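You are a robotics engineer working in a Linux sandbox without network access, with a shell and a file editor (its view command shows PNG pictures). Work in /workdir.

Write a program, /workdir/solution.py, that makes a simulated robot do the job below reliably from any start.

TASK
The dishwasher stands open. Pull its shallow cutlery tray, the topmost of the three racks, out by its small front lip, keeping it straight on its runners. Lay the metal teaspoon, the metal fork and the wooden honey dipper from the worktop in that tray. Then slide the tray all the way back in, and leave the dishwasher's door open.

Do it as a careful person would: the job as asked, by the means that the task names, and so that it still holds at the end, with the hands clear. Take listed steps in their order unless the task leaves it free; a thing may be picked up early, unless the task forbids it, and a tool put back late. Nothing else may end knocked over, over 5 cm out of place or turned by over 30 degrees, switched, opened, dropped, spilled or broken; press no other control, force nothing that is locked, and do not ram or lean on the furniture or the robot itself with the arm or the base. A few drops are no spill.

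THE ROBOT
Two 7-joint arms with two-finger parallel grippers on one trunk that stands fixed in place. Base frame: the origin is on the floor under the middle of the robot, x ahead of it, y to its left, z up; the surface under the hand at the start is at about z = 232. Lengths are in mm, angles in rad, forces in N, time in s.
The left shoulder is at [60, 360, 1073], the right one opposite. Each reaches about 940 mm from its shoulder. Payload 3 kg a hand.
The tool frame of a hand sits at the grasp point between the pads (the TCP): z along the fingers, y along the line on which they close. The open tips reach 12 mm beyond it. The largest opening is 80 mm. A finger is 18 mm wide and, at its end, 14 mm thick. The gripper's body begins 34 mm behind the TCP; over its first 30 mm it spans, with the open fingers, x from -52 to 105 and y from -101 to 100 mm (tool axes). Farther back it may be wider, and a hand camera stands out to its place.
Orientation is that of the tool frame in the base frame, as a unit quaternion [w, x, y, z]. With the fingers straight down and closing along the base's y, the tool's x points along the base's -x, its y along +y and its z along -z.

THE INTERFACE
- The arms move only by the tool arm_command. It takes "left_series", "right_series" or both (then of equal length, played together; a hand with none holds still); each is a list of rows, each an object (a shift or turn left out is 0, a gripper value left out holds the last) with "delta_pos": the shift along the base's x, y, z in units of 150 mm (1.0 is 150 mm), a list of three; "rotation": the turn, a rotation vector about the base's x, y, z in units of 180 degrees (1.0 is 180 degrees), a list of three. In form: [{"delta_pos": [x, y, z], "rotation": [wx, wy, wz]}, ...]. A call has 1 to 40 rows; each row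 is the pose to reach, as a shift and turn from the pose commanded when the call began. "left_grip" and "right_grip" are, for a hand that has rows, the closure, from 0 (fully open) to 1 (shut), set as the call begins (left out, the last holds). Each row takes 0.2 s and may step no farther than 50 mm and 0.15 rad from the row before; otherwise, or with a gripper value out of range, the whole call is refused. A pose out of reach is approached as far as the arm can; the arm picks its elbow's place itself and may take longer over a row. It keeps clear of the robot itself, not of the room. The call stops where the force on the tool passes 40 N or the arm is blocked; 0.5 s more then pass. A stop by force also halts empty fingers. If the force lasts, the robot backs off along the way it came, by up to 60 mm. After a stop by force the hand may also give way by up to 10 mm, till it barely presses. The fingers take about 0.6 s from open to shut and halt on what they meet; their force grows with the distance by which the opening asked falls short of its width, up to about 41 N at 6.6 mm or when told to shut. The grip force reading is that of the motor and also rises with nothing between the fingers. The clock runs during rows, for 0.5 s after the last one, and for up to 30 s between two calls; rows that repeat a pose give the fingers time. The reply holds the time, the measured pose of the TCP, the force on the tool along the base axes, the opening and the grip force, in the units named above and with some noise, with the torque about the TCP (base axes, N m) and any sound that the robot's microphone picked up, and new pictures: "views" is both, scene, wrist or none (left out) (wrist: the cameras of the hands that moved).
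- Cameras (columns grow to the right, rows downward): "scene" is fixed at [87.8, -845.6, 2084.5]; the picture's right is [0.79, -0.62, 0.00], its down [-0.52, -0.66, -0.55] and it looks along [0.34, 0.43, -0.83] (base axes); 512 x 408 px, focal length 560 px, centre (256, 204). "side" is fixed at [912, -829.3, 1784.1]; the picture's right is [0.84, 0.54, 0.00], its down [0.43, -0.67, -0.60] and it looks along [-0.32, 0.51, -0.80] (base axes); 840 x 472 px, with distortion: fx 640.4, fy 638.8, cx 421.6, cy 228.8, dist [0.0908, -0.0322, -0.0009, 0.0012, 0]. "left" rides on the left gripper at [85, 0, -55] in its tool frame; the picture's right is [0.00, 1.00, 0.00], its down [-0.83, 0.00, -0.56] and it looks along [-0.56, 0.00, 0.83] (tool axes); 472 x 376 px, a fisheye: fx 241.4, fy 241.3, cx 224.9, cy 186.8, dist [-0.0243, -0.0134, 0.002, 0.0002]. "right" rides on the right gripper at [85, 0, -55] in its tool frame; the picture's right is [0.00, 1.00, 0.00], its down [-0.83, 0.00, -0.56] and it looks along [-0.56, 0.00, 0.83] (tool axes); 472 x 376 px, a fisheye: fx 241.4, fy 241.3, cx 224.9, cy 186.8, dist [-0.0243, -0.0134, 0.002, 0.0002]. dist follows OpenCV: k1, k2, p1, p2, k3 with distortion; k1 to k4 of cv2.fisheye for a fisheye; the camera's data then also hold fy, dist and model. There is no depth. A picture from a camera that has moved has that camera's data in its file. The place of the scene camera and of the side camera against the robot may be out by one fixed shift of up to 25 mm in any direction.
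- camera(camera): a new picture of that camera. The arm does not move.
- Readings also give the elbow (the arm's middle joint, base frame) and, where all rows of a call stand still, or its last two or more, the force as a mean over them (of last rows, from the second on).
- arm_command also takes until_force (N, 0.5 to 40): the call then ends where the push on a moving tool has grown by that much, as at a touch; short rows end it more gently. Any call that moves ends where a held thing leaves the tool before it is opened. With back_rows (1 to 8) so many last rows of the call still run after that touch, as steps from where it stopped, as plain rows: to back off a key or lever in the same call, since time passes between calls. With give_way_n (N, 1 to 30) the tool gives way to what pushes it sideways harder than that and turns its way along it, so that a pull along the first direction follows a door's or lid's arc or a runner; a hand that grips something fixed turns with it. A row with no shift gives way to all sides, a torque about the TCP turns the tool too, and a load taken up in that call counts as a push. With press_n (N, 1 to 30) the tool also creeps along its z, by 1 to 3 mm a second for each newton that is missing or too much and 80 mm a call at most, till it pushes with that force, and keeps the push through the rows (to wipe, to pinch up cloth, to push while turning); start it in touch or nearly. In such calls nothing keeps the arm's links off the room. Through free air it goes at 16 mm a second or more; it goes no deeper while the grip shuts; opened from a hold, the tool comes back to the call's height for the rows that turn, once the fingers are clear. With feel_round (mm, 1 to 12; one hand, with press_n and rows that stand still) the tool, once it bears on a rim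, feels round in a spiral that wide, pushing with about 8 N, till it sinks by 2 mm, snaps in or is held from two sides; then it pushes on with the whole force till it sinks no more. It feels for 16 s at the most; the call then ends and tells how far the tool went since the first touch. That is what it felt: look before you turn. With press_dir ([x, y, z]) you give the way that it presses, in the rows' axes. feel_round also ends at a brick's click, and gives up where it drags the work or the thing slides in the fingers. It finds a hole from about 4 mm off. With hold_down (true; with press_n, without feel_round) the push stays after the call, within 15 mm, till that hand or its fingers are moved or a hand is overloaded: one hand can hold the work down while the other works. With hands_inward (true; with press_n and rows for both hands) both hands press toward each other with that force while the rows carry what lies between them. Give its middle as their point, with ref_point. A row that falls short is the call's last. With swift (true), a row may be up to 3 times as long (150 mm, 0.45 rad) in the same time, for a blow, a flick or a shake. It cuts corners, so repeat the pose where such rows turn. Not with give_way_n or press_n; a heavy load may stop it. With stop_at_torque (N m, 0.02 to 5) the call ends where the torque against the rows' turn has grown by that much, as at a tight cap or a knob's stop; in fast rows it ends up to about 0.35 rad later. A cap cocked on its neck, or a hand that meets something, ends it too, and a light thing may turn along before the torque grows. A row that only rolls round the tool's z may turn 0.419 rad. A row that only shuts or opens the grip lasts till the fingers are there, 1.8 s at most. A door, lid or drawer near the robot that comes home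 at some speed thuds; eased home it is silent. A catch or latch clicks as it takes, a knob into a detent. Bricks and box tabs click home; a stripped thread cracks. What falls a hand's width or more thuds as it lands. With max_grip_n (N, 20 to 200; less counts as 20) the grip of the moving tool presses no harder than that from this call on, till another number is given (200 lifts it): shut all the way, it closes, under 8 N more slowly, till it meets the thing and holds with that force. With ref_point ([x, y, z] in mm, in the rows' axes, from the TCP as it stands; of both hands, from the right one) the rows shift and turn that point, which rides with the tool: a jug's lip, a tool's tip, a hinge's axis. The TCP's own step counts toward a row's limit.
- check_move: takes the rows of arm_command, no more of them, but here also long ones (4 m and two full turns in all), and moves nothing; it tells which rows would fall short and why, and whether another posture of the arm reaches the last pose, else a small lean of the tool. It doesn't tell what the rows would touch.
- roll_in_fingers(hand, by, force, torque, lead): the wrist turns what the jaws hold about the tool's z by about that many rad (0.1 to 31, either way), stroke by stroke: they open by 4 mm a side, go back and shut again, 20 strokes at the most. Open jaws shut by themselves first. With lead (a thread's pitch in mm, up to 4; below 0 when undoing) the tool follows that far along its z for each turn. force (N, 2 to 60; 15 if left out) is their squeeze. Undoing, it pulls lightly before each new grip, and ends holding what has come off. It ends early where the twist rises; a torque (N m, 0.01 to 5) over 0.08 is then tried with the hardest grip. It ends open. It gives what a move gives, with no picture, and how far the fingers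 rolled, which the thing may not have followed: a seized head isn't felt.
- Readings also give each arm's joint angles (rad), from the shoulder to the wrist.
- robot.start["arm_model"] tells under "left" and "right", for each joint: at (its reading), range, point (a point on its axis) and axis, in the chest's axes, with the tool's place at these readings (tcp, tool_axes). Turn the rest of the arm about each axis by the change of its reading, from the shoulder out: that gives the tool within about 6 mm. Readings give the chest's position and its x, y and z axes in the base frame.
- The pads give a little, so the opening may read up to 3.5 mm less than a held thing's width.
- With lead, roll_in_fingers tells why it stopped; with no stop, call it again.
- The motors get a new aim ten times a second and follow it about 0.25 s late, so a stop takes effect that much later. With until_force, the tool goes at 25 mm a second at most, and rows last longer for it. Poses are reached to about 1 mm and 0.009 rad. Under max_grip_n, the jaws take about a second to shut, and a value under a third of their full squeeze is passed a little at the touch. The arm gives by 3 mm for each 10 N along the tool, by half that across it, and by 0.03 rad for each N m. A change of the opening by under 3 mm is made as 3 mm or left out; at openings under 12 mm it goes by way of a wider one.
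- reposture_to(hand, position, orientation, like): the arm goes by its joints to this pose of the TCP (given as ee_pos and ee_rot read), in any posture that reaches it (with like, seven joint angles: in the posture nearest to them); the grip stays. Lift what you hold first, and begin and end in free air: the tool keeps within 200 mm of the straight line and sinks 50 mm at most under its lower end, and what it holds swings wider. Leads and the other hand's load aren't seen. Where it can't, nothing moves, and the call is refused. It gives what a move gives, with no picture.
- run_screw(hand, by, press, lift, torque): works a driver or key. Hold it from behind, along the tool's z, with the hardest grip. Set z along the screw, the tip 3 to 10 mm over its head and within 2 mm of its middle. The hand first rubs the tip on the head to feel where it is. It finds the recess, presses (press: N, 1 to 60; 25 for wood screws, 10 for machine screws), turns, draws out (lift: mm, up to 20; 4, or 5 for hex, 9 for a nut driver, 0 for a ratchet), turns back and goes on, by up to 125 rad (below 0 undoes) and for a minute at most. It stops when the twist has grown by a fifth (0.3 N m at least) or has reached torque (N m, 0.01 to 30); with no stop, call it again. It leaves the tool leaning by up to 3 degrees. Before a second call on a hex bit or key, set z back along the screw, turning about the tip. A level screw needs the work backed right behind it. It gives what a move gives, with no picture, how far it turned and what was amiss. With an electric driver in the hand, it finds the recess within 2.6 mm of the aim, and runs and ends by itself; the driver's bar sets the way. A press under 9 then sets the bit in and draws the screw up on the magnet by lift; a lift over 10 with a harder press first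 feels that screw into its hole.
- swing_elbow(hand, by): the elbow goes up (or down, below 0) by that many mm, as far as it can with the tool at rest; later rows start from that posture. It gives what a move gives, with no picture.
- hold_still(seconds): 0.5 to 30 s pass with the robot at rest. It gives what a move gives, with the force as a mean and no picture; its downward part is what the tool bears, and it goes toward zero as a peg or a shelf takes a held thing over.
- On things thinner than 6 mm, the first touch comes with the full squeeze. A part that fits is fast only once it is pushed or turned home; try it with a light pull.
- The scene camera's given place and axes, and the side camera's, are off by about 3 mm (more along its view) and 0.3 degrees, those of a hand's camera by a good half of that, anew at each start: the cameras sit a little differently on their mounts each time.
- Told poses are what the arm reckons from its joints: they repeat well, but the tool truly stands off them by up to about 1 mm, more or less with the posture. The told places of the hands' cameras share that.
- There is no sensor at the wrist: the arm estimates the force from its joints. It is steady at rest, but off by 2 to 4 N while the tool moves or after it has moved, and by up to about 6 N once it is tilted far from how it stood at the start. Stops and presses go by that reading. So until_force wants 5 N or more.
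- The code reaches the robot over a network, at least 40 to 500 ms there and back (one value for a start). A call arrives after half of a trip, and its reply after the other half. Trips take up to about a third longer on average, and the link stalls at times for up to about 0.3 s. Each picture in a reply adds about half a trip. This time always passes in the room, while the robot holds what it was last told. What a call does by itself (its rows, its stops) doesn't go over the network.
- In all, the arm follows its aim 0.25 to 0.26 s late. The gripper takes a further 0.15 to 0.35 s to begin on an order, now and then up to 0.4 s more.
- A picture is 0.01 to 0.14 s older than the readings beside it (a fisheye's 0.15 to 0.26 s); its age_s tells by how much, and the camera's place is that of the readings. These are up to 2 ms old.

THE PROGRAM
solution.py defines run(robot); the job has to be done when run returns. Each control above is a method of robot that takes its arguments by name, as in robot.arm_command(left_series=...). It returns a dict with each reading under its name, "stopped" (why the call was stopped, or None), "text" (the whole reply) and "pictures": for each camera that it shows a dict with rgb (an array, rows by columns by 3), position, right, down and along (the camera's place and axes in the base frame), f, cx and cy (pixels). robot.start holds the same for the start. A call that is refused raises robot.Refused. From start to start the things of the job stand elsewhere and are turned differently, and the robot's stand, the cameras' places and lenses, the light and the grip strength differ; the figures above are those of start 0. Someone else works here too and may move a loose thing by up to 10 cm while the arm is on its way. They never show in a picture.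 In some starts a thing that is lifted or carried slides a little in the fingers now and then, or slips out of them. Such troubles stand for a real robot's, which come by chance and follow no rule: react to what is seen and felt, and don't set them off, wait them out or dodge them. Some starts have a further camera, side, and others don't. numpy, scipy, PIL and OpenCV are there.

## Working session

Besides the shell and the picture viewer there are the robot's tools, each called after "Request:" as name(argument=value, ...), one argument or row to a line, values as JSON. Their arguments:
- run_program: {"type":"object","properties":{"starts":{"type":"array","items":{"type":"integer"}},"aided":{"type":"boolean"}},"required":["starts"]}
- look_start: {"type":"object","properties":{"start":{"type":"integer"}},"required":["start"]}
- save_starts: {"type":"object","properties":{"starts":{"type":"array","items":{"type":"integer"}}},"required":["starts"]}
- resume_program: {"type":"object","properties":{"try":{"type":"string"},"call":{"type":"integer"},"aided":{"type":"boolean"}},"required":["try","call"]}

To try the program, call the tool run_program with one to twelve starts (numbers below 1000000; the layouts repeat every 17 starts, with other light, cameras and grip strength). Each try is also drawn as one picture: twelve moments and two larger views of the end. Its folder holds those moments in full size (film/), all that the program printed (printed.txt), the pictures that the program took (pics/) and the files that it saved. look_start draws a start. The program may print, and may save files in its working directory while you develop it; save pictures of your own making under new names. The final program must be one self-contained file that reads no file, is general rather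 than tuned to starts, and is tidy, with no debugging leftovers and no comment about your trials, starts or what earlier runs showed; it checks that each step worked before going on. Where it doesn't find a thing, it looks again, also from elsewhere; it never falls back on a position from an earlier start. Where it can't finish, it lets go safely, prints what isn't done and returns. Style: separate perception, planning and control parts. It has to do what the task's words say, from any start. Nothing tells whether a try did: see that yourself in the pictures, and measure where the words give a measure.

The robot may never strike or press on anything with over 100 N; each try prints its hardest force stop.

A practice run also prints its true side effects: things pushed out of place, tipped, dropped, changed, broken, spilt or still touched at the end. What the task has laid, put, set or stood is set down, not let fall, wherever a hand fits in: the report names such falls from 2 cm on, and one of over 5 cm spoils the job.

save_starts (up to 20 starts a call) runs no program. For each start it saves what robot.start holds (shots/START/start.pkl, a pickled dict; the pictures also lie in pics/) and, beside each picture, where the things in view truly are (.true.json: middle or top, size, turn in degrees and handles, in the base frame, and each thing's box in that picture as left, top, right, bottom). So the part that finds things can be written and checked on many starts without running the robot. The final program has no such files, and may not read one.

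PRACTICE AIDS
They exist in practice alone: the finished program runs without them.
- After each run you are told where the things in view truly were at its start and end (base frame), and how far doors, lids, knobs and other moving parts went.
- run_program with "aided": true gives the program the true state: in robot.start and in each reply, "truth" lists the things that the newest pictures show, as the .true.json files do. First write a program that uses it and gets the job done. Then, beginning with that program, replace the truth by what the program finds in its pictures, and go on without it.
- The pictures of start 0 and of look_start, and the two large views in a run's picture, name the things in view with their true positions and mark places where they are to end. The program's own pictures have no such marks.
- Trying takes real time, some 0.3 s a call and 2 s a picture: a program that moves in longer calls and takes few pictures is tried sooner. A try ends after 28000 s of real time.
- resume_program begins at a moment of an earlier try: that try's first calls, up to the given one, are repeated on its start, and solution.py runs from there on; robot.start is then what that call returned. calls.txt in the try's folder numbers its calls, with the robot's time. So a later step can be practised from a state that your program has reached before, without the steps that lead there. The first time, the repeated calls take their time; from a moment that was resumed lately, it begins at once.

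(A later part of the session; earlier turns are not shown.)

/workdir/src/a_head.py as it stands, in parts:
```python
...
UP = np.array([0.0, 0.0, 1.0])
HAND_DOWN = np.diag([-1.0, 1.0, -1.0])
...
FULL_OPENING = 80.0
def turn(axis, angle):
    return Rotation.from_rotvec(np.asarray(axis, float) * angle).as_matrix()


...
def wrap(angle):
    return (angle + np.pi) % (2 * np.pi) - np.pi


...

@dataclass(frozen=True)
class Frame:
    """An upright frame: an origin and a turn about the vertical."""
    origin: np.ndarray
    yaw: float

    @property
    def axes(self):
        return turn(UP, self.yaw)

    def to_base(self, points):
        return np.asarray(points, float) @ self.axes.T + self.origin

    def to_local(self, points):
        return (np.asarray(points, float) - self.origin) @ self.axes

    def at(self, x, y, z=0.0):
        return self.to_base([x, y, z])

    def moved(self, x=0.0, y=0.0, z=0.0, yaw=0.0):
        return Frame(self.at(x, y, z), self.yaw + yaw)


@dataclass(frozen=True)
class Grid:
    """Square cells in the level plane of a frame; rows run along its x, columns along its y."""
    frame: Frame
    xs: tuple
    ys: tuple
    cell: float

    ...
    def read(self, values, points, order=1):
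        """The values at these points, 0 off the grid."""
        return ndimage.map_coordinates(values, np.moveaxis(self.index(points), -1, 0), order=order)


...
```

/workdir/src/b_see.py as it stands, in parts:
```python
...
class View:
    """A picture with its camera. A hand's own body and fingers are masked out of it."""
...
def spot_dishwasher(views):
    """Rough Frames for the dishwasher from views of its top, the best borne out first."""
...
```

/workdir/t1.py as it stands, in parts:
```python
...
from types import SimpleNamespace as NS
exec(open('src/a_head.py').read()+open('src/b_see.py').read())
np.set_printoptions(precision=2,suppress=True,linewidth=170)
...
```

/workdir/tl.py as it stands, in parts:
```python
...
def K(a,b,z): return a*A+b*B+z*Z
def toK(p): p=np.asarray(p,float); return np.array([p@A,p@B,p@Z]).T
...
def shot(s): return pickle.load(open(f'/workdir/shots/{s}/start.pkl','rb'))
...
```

View /workdir/view/a.jpg

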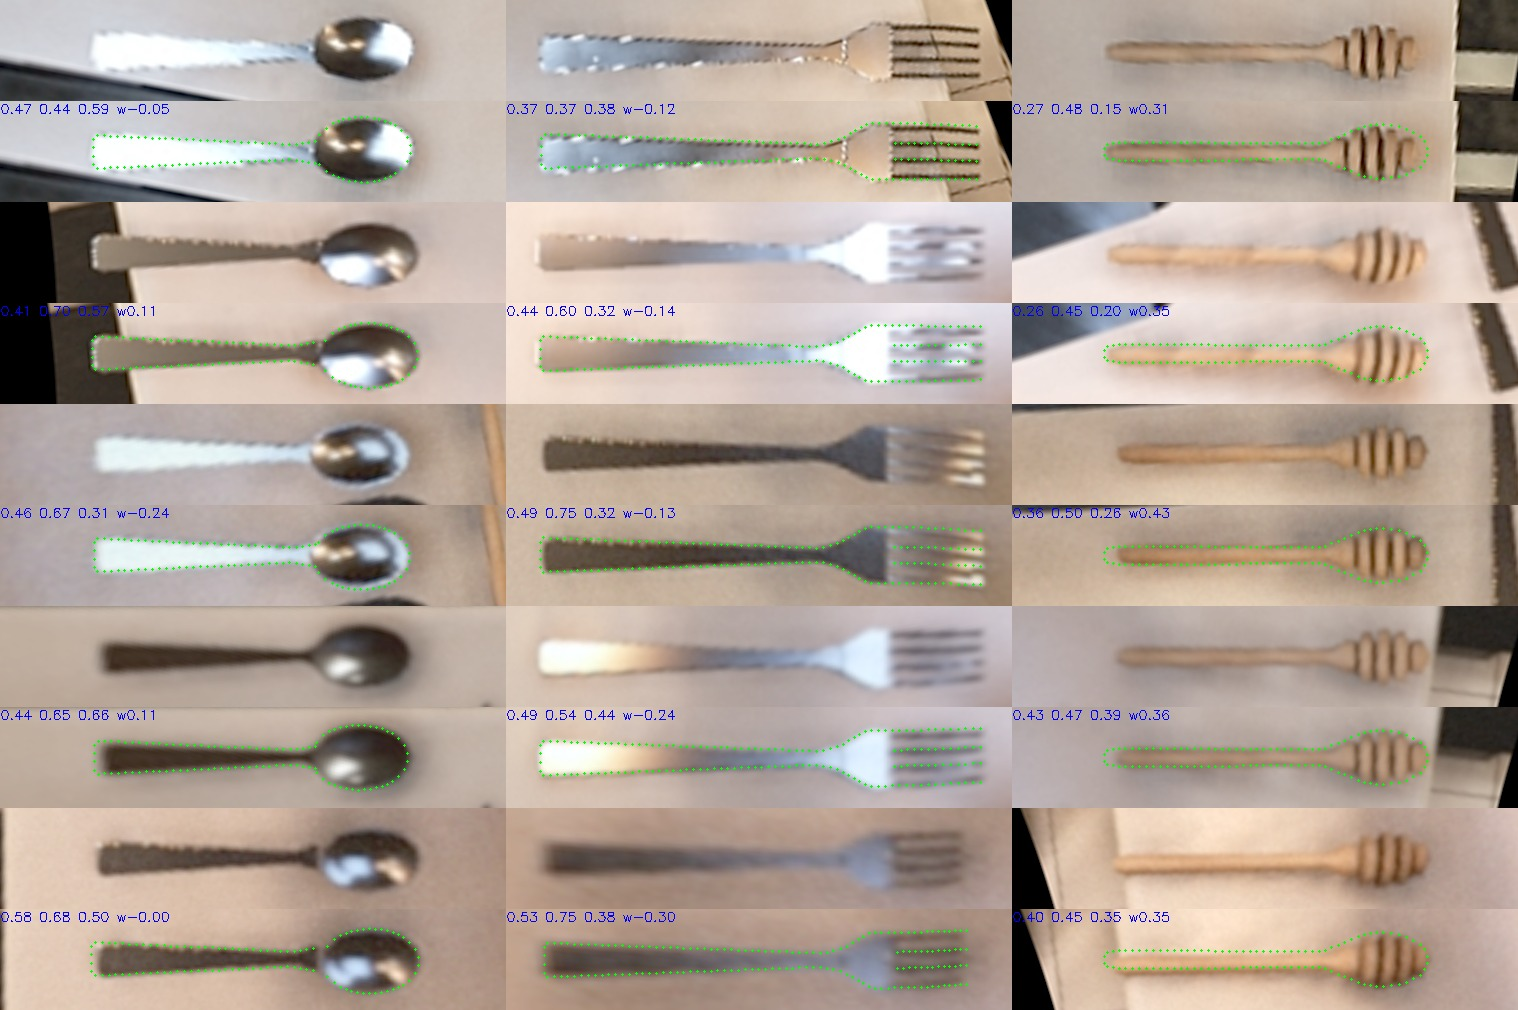

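```bash
cd /workdir; python - <<'EOF'
from tl import *
np.set_printoptions(precision=2,suppress=True,linewidth=170)
s=shot(0)
print([k for k in s])
for h in ('left','right'):
    m=s['arm_model'][h]
    for k in m: print(h,k,np.array(m[k]).tolist() if not isinstance(m[k],str) else m[k])
for k in range(17):
    s=shot(k); print(k,toK(s['left_ee_pos']),s['left_ee_rot'],toK(s['right_ee_pos']),s['right_ee_rot'],s['chest position'],list(s['pictures']))
EOF
cat ex3.py | head -60
```

```text
['stopped', 'text', 't', 'left_ee_pos', 'left_ee_rot', 'left_ft_force', 'left_ft_torque', 'left_width', 'left_finger_force', 'left_joint angles', 'left_elbow', 'right_ee_pos', 'right_ee_rot', 'right_ft_force', 'right_ft_torque', 'right_width', 'right_finger_force', 'right_joint angles', 'right_elbow', 'chest position', 'chest axes', 'pictures', 'arm_model']
left at [0.34313, 0.20455, 0.0829, 1.67063, -0.01763, 1.26624, 0.42935]
left range [[-2.86234, 2.86234], [-1.72788, 1.72788], [-2.86234, 2.86234], [0.10472, 3.03687], [-2.86234, 2.86234], [-0.57596, 3.12414], [-3.64774, 2.07694]]
left point [[60.0, 360.0, 0.0], [60.0, 360.0, 0.0], [120.4, 338.4, 309.4], [194.0, 304.9, 292.7], [550.1, 143.3, 256.6], [550.1, 143.3, 256.6], [630.2, 106.7, 149.7]]
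left axis [[0.0, 0.0, -1.0], [0.3364, 0.9417, 0.0], [-0.1913, 0.0683, -0.9792], [0.4116, 0.9112, -0.0168], [-0.8675, 0.3974, 0.2991], [0.4165, 0.9092, 0.0001], [-0.0008, 0.0003, 1.0]]
left slides [False, False, False, False, False, False, False]
left tcp [630.3, 106.6, 49.7]
left tool_axes [[-1.0, 0.0001, -0.0008], [0.0001, 1.0, -0.0003], [0.0008, -0.0003, -1.0]]
right at [-0.02339, -0.63687, -0.02618, 2.52567, -0.01588, 1.2535, -0.0391]
right range [[-2.86234, 2.86234], [-1.72788, 1.72788], [-2.86234, 2.86234], [0.10472, 3.03687], [-2.86234, 2.86234], [-0.57596, 3.12414], [-3.64774, 2.07694]]
right point [[60.0, -360.0, 0.0], [60.0, -360.0, 0.0], [-127.9, -355.6, 254.0], [-61.7, -359.3, 303.1], [328.5, -376.0, 261.4], [328.5, -376.0, 261.4], [416.4, -379.4, 154.3]]
right axis [[0.0, 0.0, 1.0], [0.0234, 0.9997, 0.0], [-0.5946, 0.0139, 0.8039], [0.0444, 0.9989, 0.0156], [0.9491, -0.0373, -0.3127], [0.0394, 0.9992, 0.0004], [-0.0006, 0.0004, -1.0]]
right slides [False, False, False, False, False, False, False]
right tcp [416.3, -379.4, 54.3]
right tool_axes [[-1.0, 0.0004, 0.0006], [0.0004, 1.0, 0.0004], [-0.0006, 0.0004, -1.0]]
0 [ 521.28 -369.96 1122.8 ] [0.0, 0.0, 1.0, 0.0] [  26.45 -562.57 1127.4 ] [0.0, 0.0, 1.0, 0.0] [0.1, -0.0, 1073.1] ['scene', 'right', 'left', 'side']
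1 [ 257.03 -216.45 1123.8 ] [0.0, -0.001, 1.0, 0.0] [ 120.28 -553.59 1119.6 ] [0.0, 0.0, 1.0, -0.001] [-0.1, -0.3, 1073.0] ['scene', 'right', 'left', 'side']
2 [ 584.99 -358.29 1157.2 ] [0.0, 0.0, 1.0, 0.0] [ 120.07 -509.97 1203.1 ] [0.0, 0.0, 1.0, 0.0] [-0.1, 0.1, 1073.0] ['scene', 'right', 'left', 'side']
3 [ 513.57 -404.25 1198.4 ] [0.0, 0.0, 1.0, 0.0] [  59.33 -650.47 1132.9 ] [0.0, 0.0, 1.0, 0.0] [0.0, 0.1, 1073.1] ['scene', 'right', 'left', 'side']
4 [ 256.82 -216.94 1179.9 ] [0.0, -0.001, 1.0, 0.0] [  53.1 -548.5 1196.7] [0.0, -0.001, 1.0, 0.0] [0.0, 0.1, 1072.9] ['scene', 'right', 'left', 'side']
5 [ 257.1  -216.09 1174.3 ] [0.0, 0.0, 1.0, 0.0] [ 126.93 -553.59 1124.1 ] [0.002, 0.0, 1.0, 0.0] [0.0, 0.2, 1073.0] ['scene', 'right', 'left', 'side']
6 [ 529.76 -273.51 1172.9 ] [0.0, 0.0, 1.0, 0.0] [ 112.29 -582.94 1188.4 ] [0.001, -0.001, 1.0, 0.0] [0.1, 0.1, 1072.9] ['scene', 'right', 'left', 'side']
7 [ 534.64 -347.68 1105.4 ] [0.0, 0.0, 1.0, 0.0] [ 115.33 -623.6  1161.2 ] [0.0, -0.001, 1.0, 0.0] [-0.0, 0.1, 1073.1] ['scene', 'right', 'left', 'side']
8 [ 510.46 -400.72 1189.  ] [-0.002, 0.0, 1.0, -0.001] [ 150.47 -582.09 1123.  ] [0.001, -0.001, 1.0, 0.0] [-0.0, 0.0, 1073.0] ['scene', 'right', 'left', 'side']
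9 [ 485.64 -345.21 1161.1 ] [0.0, 0.0, 1.0, 0.0] [ 168.5  -658.67 1110.7 ] [0.0, 0.0, 1.0, 0.0] [0.0, -0.1, 1073.1] ['scene', 'right', 'left', 'side']
10 [ 493.49 -330.71 1191.1 ] [0.0, -0.001, 1.0, -0.001] [  84.29 -527.78 1105.7 ] [0.001, -0.001, 1.0, 0.0] [0.0, -0.0, 1073.2] ['scene', 'right', 'left', 'side']
11 [ 455.94 -268.28 1204.1 ] [0.001, 0.0, 1.0, 0.0] [  69.16 -595.67 1155.4 ] [0.0, 0.0, 1.0, 0.0] [0.0, 0.0, 1072.9] ['scene', 'right', 'left', 'side']
12 [ 436.85 -270.11 1147.7 ] [0.0, 0.0, 1.0, 0.0] [  16.83 -589.02 1135.7 ] [0.0, 0.0, 1.0, 0.0] [0.0, -0.1, 1073.1] ['scene', 'right', 'left', 'side']
13 [ 451.2  -294.51 1126.5 ] [0.0, 0.0, 1.0, 0.0] [ 162.99 -572.12 1102.8 ] [0.0, 0.0, 1.0, 0.0] [0.1, 0.2, 1072.9] ['scene', 'right', 'left', 'side']
14 [ 561.02 -365.29 1191.7 ] [0.0, 0.0, 1.0, 0.0] [ 129.19 -572.97 1110.3 ] [0.0, 0.0, 1.0, 0.0] [-0.0, -0.3, 1072.9] ['scene', 'right', 'left', 'side']
15 [ 504.1  -319.68 1147.  ] [0.0, -0.001, 1.0, 0.0] [  68.87 -682.22 1191.9 ] [0.0, 0.0, 1.0, 0.0] [0.0, -0.1, 1072.8] ['scene', 'right', 'left', 'side']
16 [ 572.97 -348.96 1121.  ] [0.0, 0.0, 1.0, 0.0] [  80.54 -645.8  1142.1 ] [0.0, 0.0, 1.0, 0.0] [-0.3, -0.2, 1073.1] ['scene', 'right', 'left', 'side']
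def run(robot):
    b=Bot(robot); h='right'
    D=frame(-Z,A)
    for (a_,b_) in ((70,-668.3),(70,-652),(38,-668.3)):
        b.move(h,K(a_,b_,765),D,grip=1)
        b.move(h,K(a_,b_,728),D,until_force=6,step=2,tag='probe')
        b.move(h,K(a_,b_,770),D)
    b.move(h,K(100,-700,900),D)
    for (a_,b_,z) in ((255,-740,830),(380,-740,830)):
        b.move(h,K(a_,b_,900),frame(-Z,B))
        b.move(h,K(a_,b_,z))
        b.move(h,K(a_,b_,795),until_force=6,step=2,tag='probe top')
        b.move(h,K(a_,b_,900))
```

```bash
cd /workdir; python - <<'EOF'
s=open('src/a_head.py').read()
s=s.replace('''@dataclass(frozen=True)
class Frame:''','''@dataclass(frozen=True)
class Pose:
    """Of a hand: its TCP and its tool axes as columns."""
    position: np.ndarray
    axes: np.ndarray

    @property
    def yaw(self):
        return np.arctan2(-self.axes[0, 1], self.axes[1, 1])

    def shifted(self, vector):
        return Pose(self.position + vector, self.axes)

    def advanced(self, distance):
        return self.shifted(self.axes[:, 2] * distance)

    def at_height(self, height):
        return self.shifted(UP * (height - self.position[2]))

    def turn_to(self, other):
        return Rotation.from_matrix(other.axes @ self.axes.T).as_rotvec()


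def hand_down(position, yaw, lean=0.0):
    """Fingers down, leaning about the line on which they close; above 0 lifts the camera."""
    return Pose(position, turn(UP, yaw) @ HAND_DOWN @ turn([0, 1, 0], lean))


@dataclass(frozen=True)
class Frame:''')
open('src/a_head.py','w').write(s)
EOF
cat > src/d_control.py <<'EOF'
# =================================================================================== control

class Trouble(Exception):
    """A step did not work out."""


class Arm:
    """Moves one hand and reads its senses."""
    ROWS_PER_CALL = 20
    TURN_PER_ROW = 0.14
    TOUCH_FORCE = 6.0

    def __init__(self, robot, side):
        self.robot, self.side, self.reply = robot, side, robot.start

    def _read(self, name):
        return np.array(self.reply[f"{self.side}_{name}"], float)

    @property
    def pose(self):
        return Pose(self._read("ee_pos"),
                    Rotation.from_quat(np.roll(self._read("ee_rot"), -1)).as_matrix())

    @property
    def force(self):
        return self._read("ft_force")

    @property
    def opening(self):
        return float(self._read("width"))

    def _command(self, rows, opening=None, **options):
        options[f"{self.side}_series"] = rows
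        if opening is not None:
            options[f"{self.side}_grip"] = 1 - opening / FULL_OPENING
        self.reply = self.robot.arm_command(**options)
        return self.reply["stopped"]

    def follow(self, *targets, step=45.0, **options):
        """Goes through these poses in rows of at most step. Returns why it stopped, or None."""
        path = in_steps(self.pose, targets, step, self.TURN_PER_ROW)
        for first in range(0, len(path), self.ROWS_PER_CALL):
            origin = self.pose
            rows = [{"delta_pos": ((pose.position - origin.position) / 150).tolist(),
                     "rotation": (origin.turn_to(pose) / np.pi).tolist()}
                    for pose in path[first:first + self.ROWS_PER_CALL]]
            stopped = self._command(rows, **options)
            if stopped:
                return stopped
        return None

    def go(self, *targets, **options):
        """Like follow, for free air: it is trouble not to arrive."""
        stopped = self.follow(*targets, **options)
        if not stopped and self.distance_to(targets[-1]) > 2:
            stopped = self.follow(targets[-1])
        if stopped or self.distance_to(targets[-1]) > 5:
            raise Trouble(f"the {self.side} hand did not get where it was sent ({stopped})")

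    def distance_to(self, target):
        return max(np.linalg.norm(target.position - self.pose.position),
                   np.linalg.norm(self.pose.turn_to(target)) * 100)

    def feel(self, shift, force=TOUCH_FORCE):
        """Creeps by this shift or until it touches something. Returns whether it touched."""
        step = max(1.5, np.linalg.norm(shift) / (self.ROWS_PER_CALL - 1))
        return bool(self.follow(self.pose.shifted(shift), step=step, until_force=force))

    def set_opening(self, opening):
        self._command([{}], opening)

    def look(self):
        picture = self.robot.camera(camera=self.side)["pictures"][self.side]
        return View(picture, self.pose, self.opening)
EOF
cat > src/c_plan.py <<'EOF'
# ================================================================================== planning

def in_steps(start, targets, step, turn_step):
    """Poses along straight legs through the targets, no farther apart than the steps."""
    path = []
    for begin, end in zip([start, *targets], targets):
        shift, rotation = end.position - begin.position, begin.turn_to(end)
        count = int(max(np.linalg.norm(shift) / step, np.linalg.norm(rotation) / turn_step)) + 1
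        path += [Pose(begin.position + shift * share, turn(rotation, share) @ begin.axes)
                 for share in np.arange(1, count + 1) / count]
    return path


class Reach:
    """What one arm can do with its fingers pointing roughly down."""
    HAND_LENGTH = 207.0     # from the wrist's bend to the TCP
    WRIST_OFFSET = 88.0
    STRETCH = 708.0         # from the shoulder to the wrist

    def __init__(self, start, side, pose):
        model = start["arm_model"][side]
        self.shoulder = start["chest position"] + model["point"][0] @ np.array(start["chest axes"])
        low, high = model["range"][6]
        sense = -np.sign(np.dot(model["axis"][6], model["tool_axes"][2]))
        self.twist_limit = (high - low) / 2
        self.mid_twist = pose.yaw - self.bearing(pose) - sense * (model["at"][6] - (low + high) / 2)

    def _wrist(self, pose):
        return pose.advanced(-self.HAND_LENGTH).position - self.shoulder

    def bearing(self, pose):
        wrist = self._wrist(pose)
        return np.arctan2(wrist[1], wrist[0])

    def twist(self, pose):
        """How far the last joint stands from the middle of its range."""
        return wrap(pose.yaw - self.bearing(pose) - self.mid_twist)

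    def slack(self, pose):
        """How much farther the arm could stretch."""
        wrist = self._wrist(pose)
        along = wrist @ pose.axes[:, 2]
        across = np.linalg.norm(wrist - along * pose.axes[:, 2])
        return self.STRETCH - np.hypot(across - self.WRIST_OFFSET, along)

    def allows(self, *poses):
        return all(self.slack(pose) > 15 and abs(self.twist(pose)) < self.twist_limit - 0.35
                   for pose in poses)

    def swing(self, start, goal):
        """Poses on a straight way to the goal that turn the way round which the wrist allows."""
        sweep = (self.twist(goal) - self.twist(start)
                 + wrap(self.bearing(goal) - self.bearing(start)))
        tilt = start.turn_to(Pose(goal.position, turn(UP, -sweep) @ goal.axes))
        count = int(abs(sweep)) + 1
        return [Pose(start.position + (goal.position - start.position) * share,
                     turn(UP, sweep * share) @ turn(tilt, share) @ start.axes)
                for share in np.arange(1, count + 1) / count]


def pointing_in(machine, x, y, z, pitch):
    """The hand at this place of the machine's frame, its fingers one above the other."""
    return Pose(machine.at(x, y, z), hand_down(0, machine.yaw, -np.pi / 2 - pitch).axes
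                @ turn(UP, np.pi / 2))
EOF
cat > mk.sh <<'EOF'
#!/bin/bash
# usage: mk.sh [extra files]
cd /workdir
{ for f in src/a_head.py src/b_see.py src/c_plan.py src/d_control.py "$@"; do python -c "import sys;print(open('$f').read().rstrip()+'\n\n')"; done; } | python -c "import sys;print(sys.stdin.read().rstrip())" > solution.py
EOF
chmod +x mk.sh; ./mk.sh; python - <<'EOF'
from tl import *
exec(open('solution.py').read())
np.set_printoptions(precision=2,suppress=True)
m=Frame(K(240,-798,790),np.pi/4)
p=pointing_in(m,0,0,0,np.radians(20)); print(toK(p.axes.T))
class R: start=shot(0)
for s in ('left','right'):
    a=Arm(R,s); r=Reach(R.start,s,a.pose); print(r.shoulder,r.mid_twist,r.twist_limit,r.slack(a.pose),a.pose.yaw)
print(hand_down(0,.7,.3).__class__, Pose(0,hand_down(0,.7,.3).axes).yaw)
EOF
cat runs/004_start2/solution.py | tail -40
```

```text
[[-0.    1.   -0.  ]
 [-0.34  0.    0.94]
 [ 0.94  0.    0.34]]
[  59.96  360.02 1073.1 ] -0.7971376204274842 2.86234 113.82900851099384 -0.0
[  60.24 -359.98 1073.1 ] 0.7999290265435206 2.86234 333.14746320413684 -0.0
<class '__main__.Pose'> 0.7
        if grip is not None: kw[h+'_grip']=grip
        s.last=s.r.arm_command(**kw); s.show(h,tag); return s.last
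    def grip(s,h,g,**kw):
        kw[h+'_series']=[{}]; kw[h+'_grip']=g
        s.last=s.r.arm_command(**kw); s.show(h,'grip'); return s.last
    def post(s,h,p,R,like=None):
        kw=dict(hand=h,position=list(p),orientation=quat(R))
        if like is not None: kw['like']=list(like)
        s.last=s.r.reposture_to(**kw); s.show(h,'post'); return s.last
    def pic(s,c):
        r=s.r.camera(camera=c); return r['pictures'][c]
def run(robot):
    b=Bot(robot); h='right'
    ha,hb,hz=279.3,-798.3,755
    ph=np.radians(18); z=A*np.cos(ph)+Z*np.sin(ph)
    R=frame(z,Z); H=K(ha,hb,hz)
    b.move(h,K(0,hb+60,1050))
    b.move(h,K(20,hb,900),frame(A-Z,A+Z))
    b.move(h,H-z*150,R,grip=1-22/80)
    b.move(h,H-z*60-R[:,1]*3,R,hold=2); b.pic(h)
    for d in (40,25,15,8,2):
        r=b.move(h,H-z*d-R[:,1]*3,R,until_force=8,hold=2,tag=f'in {d}')
        if r['stopped']: break
    b.pic(h); b.pic('side')
    p,_=b.pose(h)
    b.move(h,p+R[:,1]*3,R,grip=1,hold=5,tag='shut'); b.pic(h)
    p,_=b.pose(h)
    for d in (10,30,100,200,300,400):
        r=b.move(h,p-A*d,R,step=15,hold=2,tag=f'pull {d}')
        print([t for t in r['truth'] if 'cutlery' in t['name']])
        if r['stopped']: break
    b.pic(h); b.pic('side'); b.pic('scene')
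    r=b.move(h,p-A*435,R,until_force=12,tag='end')
    b.grip(h,0.4)
    p,_=b.pose(h)
    b.move(h,p-z*50,R); b.pic(h)
    b.move(h,p-A*50+Z*130,frame(A-Z*.5,Z)); b.pic(h)
    D=frame(-Z,A)
    b.move(h,K(0,hb,950),D,grip=0); b.pic(h)
    b.move(h,K(50,hb+130,860),D); b.pic(h); b.pic('side'); b.pic('scene')
```

```bash
cd /workdir; cat > ex8.py <<'EOF'
def run(robot):
    right,left=Arm(robot,'right'),Arm(robot,'left')
    rr,rl=Reach(robot.start,'right',right.pose),Reach(robot.start,'left',left.pose)
    views=[View(p, *( (right.pose,) if n=='right' else (left.pose,) if n=='left' else ())) for n,p in robot.start['pictures'].items()]
    m=spot_dishwasher(views)[0]
    right.go(*rr.swing(right.pose,hand_down(m.at(-90,40,280),m.yaw)))
    v=right.look(); m=spot_dishwasher([v])[0]
    ph=np.radians(20)
    right.go(pointing_in(m,-220,0,130,-0.8),pointing_in(m,-110,0,-85,ph))
    right.look()
    right.go(pointing_in(m,-220,0,130,-0.8),hand_down(m.at(-90,100,300),m.yaw))
    for x,y in ((180,100),(180,180),(110,140)):
        right.go(hand_down(m.at(x,y,330),m.yaw)); right.look()
    right.go(hand_down(m.at(-120,150,300),m.yaw))
    n=0
    for i,y in enumerate(range(620,150,-65)):
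        p=hand_down(m.at(330+65*(i%2),y,330),m.yaw)
        if rl.allows(p):
            left.go(*rl.swing(left.pose,p)); left.look(); n+=1
    print(m,n)
EOF
./mk.sh ex8.py
```

```text
(no output)
```

Request:
run_program(
  starts=[34,35],
  aided=true,
)

```text
start 34: the program ran to its end; ended at 38 s after 25 calls; force stops 0; side effects: none; picture: runs/010_start34/film.png
truly, at the start (base frame, mm): teaspoon middle [664.0, 274.0, 901.0], turned -125.0 degrees; table fork middle [690.0, 109.0, 901.0], turned -150.0 degrees; honey dipper middle [757.0, 57.0, 909.0], turned -134.0 degrees; torx screw middle [789.0, -19.0, 901.0], turned 34.0 degrees; panel clip middle [878.0, 96.0, 903.0], turned 5.0 degrees; torx screw middle [889.0, 38.0, 901.0], turned 106.0 degrees; stubby orange screwdriver middle [946.0, -10.0, 908.0], turned -37.0 degrees; dishwasher filter middle [955.0, 295.0, 956.0], turned -33.0 degrees; driver bit middle [931.0, -42.0, 900.0], turned -17.0 degrees
truly, at the end (base frame, mm): teaspoon middle [664.0, 274.0, 901.0], turned -125.0 degrees; table fork middle [690.0, 109.0, 901.0], turned -150.0 degrees; honey dipper middle [757.0, 57.0, 909.0], turned -134.0 degrees; torx screw middle [789.0, -19.0, 901.0], turned 34.0 degrees; panel clip middle [878.0, 96.0, 903.0], turned 5.0 degrees; torx screw middle [889.0, 38.0, 901.0], turned 106.0 degrees; torx screw middle [899.0, -17.0, 901.0], turned -160.0 degrees; stubby orange screwdriver middle [946.0, -10.0, 908.0], turned -37.0 degrees; torx screw middle [893.0, -62.0, 901.0], turned -113.0 degrees; driver bit middle [931.0, -42.0, 900.0], turned -17.0 degrees; dishwasher filter middle [955.0, 295.0, 956.0], turned -33.0 degrees; drill chuck middle [1049.0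, -91.0, 1097.0], turned to 0.0 degrees (shut 0.0, open 360.0); drill trigger middle [1023.0, -154.0, 1051.0], slid to -0.0 (shut 0.0, open 8.0); drill direction switch middle [1009.0, -177.0, 1063.0], slid to 5.0 (shut -5.0, open 5.0); small red screwdriver middle [1036.0, 25.0, 903.0], turned -139.0 degrees; cordless drill middle [1016.0, -173.0, 1037.0], turned 68.0 degrees
truly, parts that move: drill direction switch slides from -5 (shut) to 5 (open) mm: 5 at the start, 5 to 5 on the way, 5 at the end; dishwasher upper rack slides from 0 (shut) to 420 (open) mm: 0 at the start, 0 to 0 on the way, 0 at the end; dishwasher cutlery rack slides from 0 (shut) to 420 (open) mm: 0 at the start, 0 to 0 on the way, 0 at the end; upper spray arm turns from 0 (shut) to 360 (open) degrees: 0 at the start, 0 to 0 on the way, 0 at the end; drill chuck turns from 0 (shut) to 360 (open) degrees: 0 at the start, 0 to 0 on the way, 0 at the end; drill battery catch turns from 0 (shut) to 10 (open) degrees: -0 at the start, -0 to -0 on the way, -0 at the end; drill trigger slides from 0 (shut) to 8 (open) mm: -0 at the start, -0 to -0 on the way, -0 at the end
Frame(origin=array([ 735., -390.,  790.]), yaw=np.float32(0.7592182)) 5

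start 35: the program crashed; ended at 19 s after 9 calls; force stops 0; side effects: none; picture: runs/010_start35/film.png
truly, at the start (base frame, mm): dishwasher cutlery rack middle [969.0, -230.0, 734.0], slid to 0.0 (shut 0.0, open 420.0); teaspoon middle [742.0, 28.0, 901.0], turned 34.0 degrees; table fork middle [735.0, 141.0, 901.0], turned 45.0 degrees; honey dipper middle [629.0, 181.0, 909.0], turned -65.0 degrees
truly, at the end (base frame, mm): dishwasher cutlery rack middle [969.0, -230.0, 734.0], slid to 0.0 (shut 0.0, open 420.0); teaspoon middle [742.0, 28.0, 901.0], turned 34.0 degrees; table fork middle [735.0, 141.0, 901.0], turned 45.0 degrees; honey dipper middle [629.0, 181.0, 909.0], turned -65.0 degrees; drill direction switch middle [1044.0, -213.0, 1063.0], slid to 5.0 (shut -5.0, open 5.0); cordless drill middle [1051.0, -208.0, 1037.0], turned 68.0 degrees; drill trigger middle [1059.0, -189.0, 1051.0], slid to -0.0 (shut 0.0, open 8.0); torx screw middle [824.0, -54.0, 901.0], turned 34.0 degrees; drill battery middle [1051.0, -209.0, 922.0], turned 68.0 degrees; driver bit middle [966.0, -78.0, 900.0], turned -17.0 degrees; stubby orange screwdriver middle [981.0, -45.0, 908.0], turned -37.0 degrees; torx screw middle [925.0, 3.0, 901.0], turned 106.0 degrees; panel clip middle [914.0, 61.0, 903.0], turned 5.0 degrees; torx screw middle [1132.0, -294.0, 901.0], turned -19.0 degrees; small red screwdriver middle [1071.0, -10.0, 903.0], turned -139.0 degrees
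truly, parts that move: dishwasher cutlery rack slides from 0 (shut) to 420 (open) mm: 0 at the start, 0 to 0 on the way, 0 at the end; drill direction switch slides from -5 (shut) to 5 (open) mm: 5 at the start, 5 to 5 on the way, 5 at the end; dishwasher upper rack slides from 0 (shut) to 420 (open) mm: 0 at the start, 0 to 0 on the way, 0 at the end; upper spray arm turns from 0 (shut) to 360 (open) degrees: 0 at the start, 0 to 0 on the way, 0 at the end; drill trigger slides from 0 (shut) to 8 (open) mm: -0 at the start, -0 to -0 on the way, -0 at the end
Traceback (most recent call last):
  File "solution.py", line 563, in run
    right.go(hand_down(m.at(x,y,330),m.yaw)); right.look()
    ~~~~~~~~^^^^^^^^^^^^^^^^^^^^^^^^^^^^^^^^
  File "solution.py", line 532, in go
    raise Trouble(f"the {self.side} hand did not get where it was sent ({stopped})")
<run_path>.Trouble: the right hand did not get where it was sent (None)
```

```bash
cd /workdir; sed -i 's/for x,y in ((180,100),(180,180),(110,140)):/for x,y in ((120,130),(120,210),(50,170)):/' ex8.py; sed -i 's/print(m,n)/print(n)/' ex8.py; ./mk.sh ex8.py
```

```text
(no output)
```

Request:
run_program(
  starts=[35,36,37,38,39,40,41,42],
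  aided=true,
)

```text
start 35: the program ran to its end; ended at 29 s after 22 calls; force stops 0; side effects: none; picture: runs/011_start35/film.png
truly, at the start (base frame, mm): dishwasher cutlery rack middle [969.0, -230.0, 734.0], slid to 0.0 (shut 0.0, open 420.0); teaspoon middle [742.0, 28.0, 901.0], turned 34.0 degrees; table fork middle [735.0, 141.0, 901.0], turned 45.0 degrees; honey dipper middle [629.0, 181.0, 909.0], turned -65.0 degrees
truly, at the end (base frame, mm): dishwasher cutlery rack middle [969.0, -230.0, 734.0], slid to 0.0 (shut 0.0, open 420.0); teaspoon middle [742.0, 28.0, 901.0], turned 34.0 degrees; table fork middle [735.0, 141.0, 901.0], turned 45.0 degrees; honey dipper middle [629.0, 181.0, 909.0], turned -65.0 degrees; panel clip middle [914.0, 61.0, 903.0], turned 5.0 degrees; dishwasher filter middle [990.0, 260.0, 956.0], turned -33.0 degrees; torx screw middle [824.0, -54.0, 901.0], turned 34.0 degrees; torx screw middle [925.0, 3.0, 901.0], turned 106.0 degrees; torx screw middle [927.0, -26.0, 901.0], turned 153.0 degrees; torx screw middle [934.0, -52.0, 901.0], turned -160.0 degrees; stubby orange screwdriver middle [981.0, -45.0, 908.0], turned -37.0 degrees; torx screw middle [929.0, -97.0, 901.0], turned -113.0 degrees; driver bit middle [966.0, -78.0, 900.0], turned -17.0 degrees; lower spray arm middle [1079.0, 190.0, 907.0], turned 74.0 degrees; small red screwdriver middle [1071.0, -10.0, 903.0], turned -139.0 degrees
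truly, parts that move: dishwasher cutlery rack slides from 0 (shut) to 420 (open) mm: 0 at the start, 0 to 0 on the way, 0 at the end; drill direction switch slides from -5 (shut) to 5 (open) mm: 5 at the start, 5 to 5 on the way, 5 at the end; dishwasher upper rack slides from 0 (shut) to 420 (open) mm: 0 at the start, 0 to 0 on the way, 0 at the end; upper spray arm turns from 0 (shut) to 360 (open) degrees: 0 at the start, 0 to 0 on the way, 0 at the end; drill trigger slides from 0 (shut) to 8 (open) mm: -0 at the start, -0 to -0 on the way, -0 at the end
4

start 36: the program ran to its end; ended at 29 s after 24 calls; force stops 0; side effects: none; picture: runs/011_start36/film.png
truly, at the start (base frame, mm): dishwasher cutlery rack middle [934.0, -195.0, 734.0], slid to 0.0 (shut 0.0, open 420.0); teaspoon middle [735.0, 55.0, 901.0], turned 27.0 degrees; table fork middle [605.0, 125.0, 901.0], turned 138.0 degrees; honey dipper middle [770.0, 261.0, 909.0], turned -50.0 degrees; torx screw middle [789.0, -19.0, 901.0], turned 34.0 degrees; panel clip middle [878.0, 96.0, 903.0], turned 5.0 degrees; torx screw middle [889.0, 38.0, 901.0], turned 106.0 degrees; torx screw middle [892.0, 10.0, 901.0], turned 153.0 degrees
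truly, at the end (base frame, mm): dishwasher cutlery rack middle [934.0, -195.0, 734.0], slid to 0.0 (shut 0.0, open 420.0); teaspoon middle [735.0, 55.0, 901.0], turned 27.0 degrees; table fork middle [605.0, 125.0, 901.0], turned 138.0 degrees; honey dipper middle [770.0, 261.0, 909.0], turned -50.0 degrees; torx screw middle [789.0, -19.0, 901.0], turned 34.0 degrees; panel clip middle [878.0, 96.0, 903.0], turned 5.0 degrees; torx screw middle [889.0, 38.0, 901.0], turned 106.0 degrees; torx screw middle [892.0, 10.0, 901.0], turned 153.0 degrees; torx screw middle [899.0, -17.0, 901.0], turned -160.0 degrees; stubby orange screwdriver middle [946.0, -10.0, 908.0], turned -37.0 degrees; torx screw middle [893.0, -62.0, 901.0], turned -113.0 degrees; driver bit middle [931.0, -42.0, 900.0], turned -17.0 degrees; dishwasher filter middle [955.0, 295.0, 956.0], turned -33.0 degrees; drill chuck middle [1049.0, -91.0, 1097.0], turned to 0.0 degrees (shut 0.0, open 360.0); drill trigger middle [1023.0, -154.0, 1051.0], slid to -0.0 (shut 0.0, open 8.0); drill direction switch middle [1009.0, -177.0, 1063.0], slid to 5.0 (shut -5.0, open 5.0)
truly, parts that move: dishwasher cutlery rack slides from 0 (shut) to 420 (open) mm: 0 at the start, 0 to 0 on the way, 0 at the end; drill direction switch slides from -5 (shut) to 5 (open) mm: 5 at the start, 5 to 5 on the way, 5 at the end; dishwasher upper rack slides from 0 (shut) to 420 (open) mm: 0 at the start, 0 to 0 on the way, 0 at the end; upper spray arm turns from 0 (shut) to 360 (open) degrees: 0 at the start, 0 to 0 on the way, 0 at the end; drill chuck turns from 0 (shut) to 360 (open) degrees: 0 at the start, 0 to 0 on the way, 0 at the end; drill trigger slides from 0 (shut) to 8 (open) mm: -0 at the start, -0 to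 -0 on the way, -0 at the end
5

start 37: the program ran to its end; ended at 28 s after 24 calls; force stops 0; side effects: none; picture: runs/011_start37/film.png
truly, at the start (base frame, mm): teaspoon middle [719.0, 72.0, 901.0], turned 62.0 degrees; table fork middle [706.0, 194.0, 901.0], turned -133.0 degrees; honey dipper middle [672.0, 249.0, 909.0], turned -117.0 degrees; panel clip middle [878.0, 97.0, 903.0], turned 5.0 degrees
truly, at the end (base frame, mm): teaspoon middle [719.0, 72.0, 901.0], turned 62.0 degrees; table fork middle [706.0, 194.0, 901.0], turned -133.0 degrees; honey dipper middle [672.0, 249.0, 909.0], turned -117.0 degrees; torx screw middle [789.0, -19.0, 901.0], turned 34.0 degrees; panel clip middle [878.0, 97.0, 903.0], turned 5.0 degrees; torx screw middle [889.0, 38.0, 901.0], turned 106.0 degrees; torx screw middle [899.0, -16.0, 901.0], turned -160.0 degrees; stubby orange screwdriver middle [946.0, -10.0, 908.0], turned -37.0 degrees; torx screw middle [893.0, -62.0, 901.0], turned -113.0 degrees; driver bit middle [931.0, -42.0, 900.0], turned -17.0 degrees; dishwasher filter middle [955.0, 295.0, 956.0], turned -33.0 degrees; drill chuck middle [1049.0, -91.0, 1097.0], turned to 0.0 degrees (shut 0.0, open 360.0); drill trigger middle [1024.0, -154.0, 1051.0], slid to -0.0 (shut 0.0, open 8.0); small red screwdriver middle [1036.0, 25.0, 903.0], turned -139.0 degrees; lower spray arm middle [1044.0, 225.0, 907.0], turned 74.0 degrees; cordless drill middle [1016.0, -173.0, 1037.0], turned 68.0 degrees
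truly, parts that move: dishwasher upper rack slides from 0 (shut) to 420 (open) mm: 0 at the start, 0 to 0 on the way, 0 at the end; dishwasher cutlery rack slides from 0 (shut) to 420 (open) mm: 0 at the start, 0 to 0 on the way, 0 at the end; upper spray arm turns from 0 (shut) to 360 (open) degrees: 0 at the start, 0 to 0 on the way, 0 at the end; drill trigger slides from 0 (shut) to 8 (open) mm: -0 at the start, -0 to -0 on the way, -0 at the end; drill chuck turns from 0 (shut) to 360 (open) degrees: 0 at the start, 0 to 0 on the way, 0 at the end; drill direction switch slides from -5 (shut) to 5 (open) mm: 5 at the start, 5 to 5 on the way, 5 at the end
5

start 38: the program ran to its end; ended at 28 s after 24 calls; force stops 0; side effects: none; picture: runs/011_start38/film.png
truly, at the start (base frame, mm): teaspoon middle [790.0, 46.0, 901.0], turned 139.0 degrees; table fork middle [651.0, 165.0, 901.0], turned -137.0 degrees; honey dipper middle [662.0, 272.0, 909.0], turned -127.0 degrees; panel clip middle [878.0, 96.0, 903.0], turned 5.0 degrees; dishwasher filter middle [955.0, 295.0, 956.0], turned -33.0 degrees; stubby orange screwdriver middle [946.0, -10.0, 908.0], turned -37.0 degrees; driver bit middle [931.0, -42.0, 900.0], turned -17.0 degrees
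truly, at the end (base frame, mm): teaspoon middle [790.0, 46.0, 901.0], turned 139.0 degrees; table fork middle [651.0, 165.0, 901.0], turned -137.0 degrees; honey dipper middle [662.0, 272.0, 909.0], turned -127.0 degrees; torx screw middle [789.0, -19.0, 901.0], turned 34.0 degrees; panel clip middle [878.0, 96.0, 903.0], turned 5.0 degrees; torx screw middle [889.0, 38.0, 901.0], turned 106.0 degrees; torx screw middle [899.0, -17.0, 901.0], turned -160.0 degrees; stubby orange screwdriver middle [946.0, -10.0, 908.0], turned -37.0 degrees; torx screw middle [893.0, -62.0, 901.0], turned -113.0 degrees; driver bit middle [931.0, -42.0, 900.0], turned -17.0 degrees; dishwasher filter middle [955.0, 295.0, 956.0], turned -33.0 degrees; drill chuck middle [1049.0, -91.0, 1097.0], turned to 0.0 degrees (shut 0.0, open 360.0); drill trigger middle [1023.0, -154.0, 1051.0], slid to -0.0 (shut 0.0, open 8.0); cordless drill middle [1016.0, -173.0, 1037.0], turned 68.0 degrees; small red screwdriver middle [1036.0, 25.0, 903.0], turned -139.0 degrees; lower spray arm middle [1044.0, 225.0, 907.0], turned 74.0 degrees
truly, parts that move: dishwasher upper rack slides from 0 (shut) to 420 (open) mm: 0 at the start, 0 to 0 on the way, 0 at the end; dishwasher cutlery rack slides from 0 (shut) to 420 (open) mm: 0 at the start, 0 to 0 on the way, 0 at the end; upper spray arm turns from 0 (shut) to 360 (open) degrees: 0 at the start, 0 to 0 on the way, 0 at the end; drill chuck turns from 0 (shut) to 360 (open) degrees: 0 at the start, 0 to 0 on the way, 0 at the end; drill direction switch slides from -5 (shut) to 5 (open) mm: 5 at the start, 5 to 5 on the way, 5 at the end; drill trigger slides from 0 (shut) to 8 (open) mm: -0 at the start, -0 to -0 on the way, -0 at the end
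5

start 39: the program ran to its end; ended at 36 s after 24 calls; force stops 0; side effects: none; picture: runs/011_start39/film.png
truly, at the start (base frame, mm): dishwasher cutlery rack middle [934.0, -195.0, 734.0], slid to 0.0 (shut 0.0, open 420.0); teaspoon middle [741.0, 44.0, 901.0], turned 1.0 degrees; table fork middle [728.0, 174.0, 901.0], turned -141.0 degrees; honey dipper middle [596.0, 210.0, 909.0], turned -72.0 degrees
truly, at the end (base frame, mm): dishwasher cutlery rack middle [934.0, -195.0, 734.0], slid to 0.0 (shut 0.0, open 420.0); teaspoon middle [741.0, 44.0, 901.0], turned 1.0 degrees; table fork middle [728.0, 174.0, 901.0], turned -141.0 degrees; honey dipper middle [596.0, 210.0, 909.0], turned -72.0 degrees; torx screw middle [789.0, -19.0, 901.0], turned 34.0 degrees; panel clip middle [878.0, 97.0, 903.0], turned 5.0 degrees; torx screw middle [889.0, 38.0, 901.0], turned 106.0 degrees; stubby orange screwdriver middle [946.0, -10.0, 908.0], turned -37.0 degrees; torx screw middle [893.0, -62.0, 901.0], turned -113.0 degrees; dishwasher filter middle [955.0, 295.0, 956.0], turned -33.0 degrees; driver bit middle [931.0, -42.0, 900.0], turned -17.0 degrees; drill chuck middle [1049.0, -91.0, 1097.0], turned to 0.0 degrees (shut 0.0, open 360.0); drill trigger middle [1024.0, -154.0, 1051.0], slid to -0.0 (shut 0.0, open 8.0); drill direction switch middle [1009.0, -177.0, 1063.0], slid to 5.0 (shut -5.0, open 5.0); small red screwdriver middle [1036.0, 25.0, 903.0], turned -139.0 degrees; lower spray arm middle [1044.0, 225.0, 907.0], turned 74.0 degrees
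truly, parts that move: dishwasher cutlery rack slides from 0 (shut) to 420 (open) mm: 0 at the start, 0 to 0 on the way, 0 at the end; drill direction switch slides from -5 (shut) to 5 (open) mm: 5 at the start, 5 to 5 on the way, 5 at the end; dishwasher upper rack slides from 0 (shut) to 420 (open) mm: 0 at the start, 0 to 0 on the way, 0 at the end; upper spray arm turns from 0 (shut) to 360 (open) degrees: 0 at the start, 0 to 0 on the way, 0 at the end; drill chuck turns from 0 (shut) to 360 (open) degrees: 0 at the start, 0 to 0 on the way, 0 at the end; drill trigger slides from 0 (shut) to 8 (open) mm: -0 at the start, -0 to -0 on the way, -0 at the end
5

start 40: the program ran to its end; ended at 29 s after 24 calls; force stops 0; side effects: none; picture: runs/011_start40/film.png
truly, at the start (base frame, mm): teaspoon middle [651.0, 321.0, 901.0], turned -146.0 degrees; table fork middle [665.0, 212.0, 901.0], turned 45.0 degrees; honey dipper middle [562.0, 260.0, 909.0], turned -49.0 degrees; torx screw middle [754.0, 17.0, 901.0], turned 34.0 degrees
truly, at the end (base frame, mm): teaspoon middle [651.0, 321.0, 901.0], turned -146.0 degrees; table fork middle [665.0, 212.0, 901.0], turned 45.0 degrees; honey dipper middle [562.0, 260.0, 909.0], turned -49.0 degrees; torx screw middle [754.0, 17.0, 901.0], turned 34.0 degrees; torx screw middle [821.0, 178.0, 901.0], turned -35.0 degrees; panel clip middle [843.0, 132.0, 903.0], turned 5.0 degrees; torx screw middle [854.0, 74.0, 901.0], turned 106.0 degrees; torx screw middle [856.0, 46.0, 901.0], turned 153.0 degrees; torx screw middle [878.0, 147.0, 901.0], turned 59.0 degrees; torx screw middle [863.0, 19.0, 901.0], turned -160.0 degrees; stubby orange screwdriver middle [910.0, 26.0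, 908.0], turned -37.0 degrees; torx screw middle [858.0, -26.0, 901.0], turned -113.0 degrees; driver bit middle [895.0, -7.0, 900.0], turned -17.0 degrees; dishwasher filter middle [919.0, 331.0, 956.0], turned -33.0 degrees; drill chuck middle [1013.0, -56.0, 1097.0], turned to 0.0 degrees (shut 0.0, open 360.0); drill trigger middle [988.0, -118.0, 1051.0], slid to -0.0 (shut 0.0, open 8.0)
truly, parts that move: dishwasher upper rack slides from 0 (shut) to 420 (open) mm: 0 at the start, 0 to 0 on the way, 0 at the end; dishwasher cutlery rack slides from 0 (shut) to 420 (open) mm: 0 at the start, 0 to 0 on the way, 0 at the end; upper spray arm turns from 0 (shut) to 360 (open) degrees: 0 at the start, 0 to 0 on the way, 0 at the end; drill trigger slides from 0 (shut) to 8 (open) mm: -0 at the start, -0 to -0 on the way, -0 at the end; drill chuck turns from 0 (shut) to 360 (open) degrees: 0 at the start, 0 to 0 on the way, 0 at the end; drill battery catch turns from 0 (shut) to 10 (open) degrees: -0 at the start, -0 to -0 on the way, -0 at the end; drill direction switch slides from -5 (shut) to 5 (open) mm: 5 at the start, 5 to 5 on the way, 5 at the end
5

start 41: the program ran to its end; ended at 40 s after 24 calls; force stops 0; side effects: none; picture: runs/011_start41/film.png
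truly, at the start (base frame, mm): teaspoon middle [834.0, -110.0, 901.0], turned 135.0 degrees; table fork middle [700.0, 177.0, 901.0], turned 45.0 degrees; honey dipper middle [608.0, 186.0, 909.0], turned -128.0 degrees; torx screw middle [789.0, -19.0, 901.0], turned 34.0 degrees; panel clip middle [878.0, 97.0, 903.0], turned 5.0 degrees; torx screw middle [889.0, 38.0, 901.0], turned 106.0 degrees
truly, at the end (base frame, mm): teaspoon middle [834.0, -110.0, 901.0], turned 135.0 degrees; table fork middle [700.0, 177.0, 901.0], turned 45.0 degrees; honey dipper middle [608.0, 186.0, 909.0], turned -128.0 degrees; torx screw middle [789.0, -19.0, 901.0], turned 34.0 degrees; panel clip middle [878.0, 97.0, 903.0], turned 5.0 degrees; torx screw middle [889.0, 38.0, 901.0], turned 106.0 degrees; torx screw middle [899.0, -16.0, 901.0], turned -160.0 degrees; stubby orange screwdriver middle [946.0, -10.0, 908.0], turned -37.0 degrees; torx screw middle [893.0, -62.0, 901.0], turned -113.0 degrees; dishwasher filter middle [955.0, 295.0, 956.0], turned -33.0 degrees; driver bit middle [931.0, -42.0, 900.0], turned -17.0 degrees; drill chuck middle [1049.0, -91.0, 1097.0], turned to 0.0 degrees (shut 0.0, open 360.0); small red screwdriver middle [1036.0, 25.0, 903.0], turned -139.0 degrees; lower spray arm middle [1044.0, 225.0, 907.0], turned 74.0 degrees; drill direction switch middle [1009.0, -177.0, 1063.0], slid to 5.0 (shut -5.0, open 5.0); cordless drill middle [1016.0, -173.0, 1037.0], turned 68.0 degrees
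truly, parts that move: drill direction switch slides from -5 (shut) to 5 (open) mm: 5 at the start, 5 to 5 on the way, 5 at the end; dishwasher upper rack slides from 0 (shut) to 420 (open) mm: 0 at the start, 0 to 0 on the way, 0 at the end; dishwasher cutlery rack slides from 0 (shut) to 420 (open) mm: 0 at the start, 0 to 0 on the way, 0 at the end; upper spray arm turns from 0 (shut) to 360 (open) degrees: 0 at the start, 0 to 0 on the way, 0 at the end; drill trigger slides from 0 (shut) to 8 (open) mm: -0 at the start, -0 to -0 on the way, -0 at the end; drill chuck turns from 0 (shut) to 360 (open) degrees: 0 at the start, 0 to 0 on the way, 0 at the end
5

start 42: the program ran to its end; ended at 31 s after 24 calls; force stops 0; side effects: none; picture: runs/011_start42/film.png
truly, at the start (base frame, mm): dishwasher cutlery rack middle [898.0, -159.0, 734.0], slid to 0.0 (shut 0.0, open 420.0); teaspoon middle [658.0, 120.0, 901.0], turned 46.0 degrees; table fork middle [665.0, 212.0, 901.0], turned 45.0 degrees; honey dipper middle [604.0, 233.0, 909.0], turned -130.0 degrees; panel clip middle [843.0, 132.0, 903.0], turned 5.0 degrees; stubby orange screwdriver middle [910.0, 26.0, 908.0], turned -37.0 degrees; driver bit middle [895.0, -7.0, 900.0], turned -17.0 degrees; drill chuck middle [1013.0, -56.0, 1097.0], turned to 0.0 degrees (shut 0.0, open 360.0); dishwasher filter middle [919.0, 331.0, 956.0], turned -33.0 degrees
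truly, at the end (base frame, mm): dishwasher cutlery rack middle [898.0, -159.0, 734.0], slid to 0.0 (shut 0.0, open 420.0); teaspoon middle [658.0, 120.0, 901.0], turned 46.0 degrees; table fork middle [665.0, 212.0, 901.0], turned 45.0 degrees; honey dipper middle [604.0, 233.0, 909.0], turned -130.0 degrees; torx screw middle [754.0, 17.0, 901.0], turned 34.0 degrees; panel clip middle [843.0, 132.0, 903.0], turned 5.0 degrees; torx screw middle [854.0, 74.0, 901.0], turned 106.0 degrees; torx screw middle [863.0, 19.0, 901.0], turned -160.0 degrees; stubby orange screwdriver middle [910.0, 26.0, 908.0], turned -37.0 degrees; torx screw middle [858.0, -26.0, 901.0], turned -113.0 degrees; driver bit middle [895.0, -7.0, 900.0], turned -17.0 degrees; dishwasher filter middle [919.0, 331.0, 956.0], turned -33.0 degrees; drill chuck middle [1013.0, -56.0, 1097.0], turned to 0.0 degrees (shut 0.0, open 360.0); drill trigger middle [988.0, -118.0, 1051.0], slid to -0.0 (shut 0.0, open 8.0); drill direction switch middle [973.0, -142.0, 1063.0], slid to 5.0 (shut -5.0, open 5.0); small red screwdriver middle [1000.0, 61.0, 903.0], turned -139.0 degrees
truly, parts that move: dishwasher cutlery rack slides from 0 (shut) to 420 (open) mm: 0 at the start, 0 to 0 on the way, 0 at the end; drill chuck turns from 0 (shut) to 360 (open) degrees: 0 at the start, 0 to 0 on the way, 0 at the end; dishwasher upper rack slides from 0 (shut) to 420 (open) mm: 0 at the start, 0 to 0 on the way, 0 at the end; upper spray arm turns from 0 (shut) to 360 (open) degrees: 0 at the start, 0 to 0 on the way, 0 at the end; drill direction switch slides from -5 (shut) to 5 (open) mm: 5 at the start, 5 to 5 on the way, 5 at the end; drill trigger slides from 0 (shut) to 8 (open) mm: -0 at the start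, -0 to -0 on the way, -0 at the end
5
```

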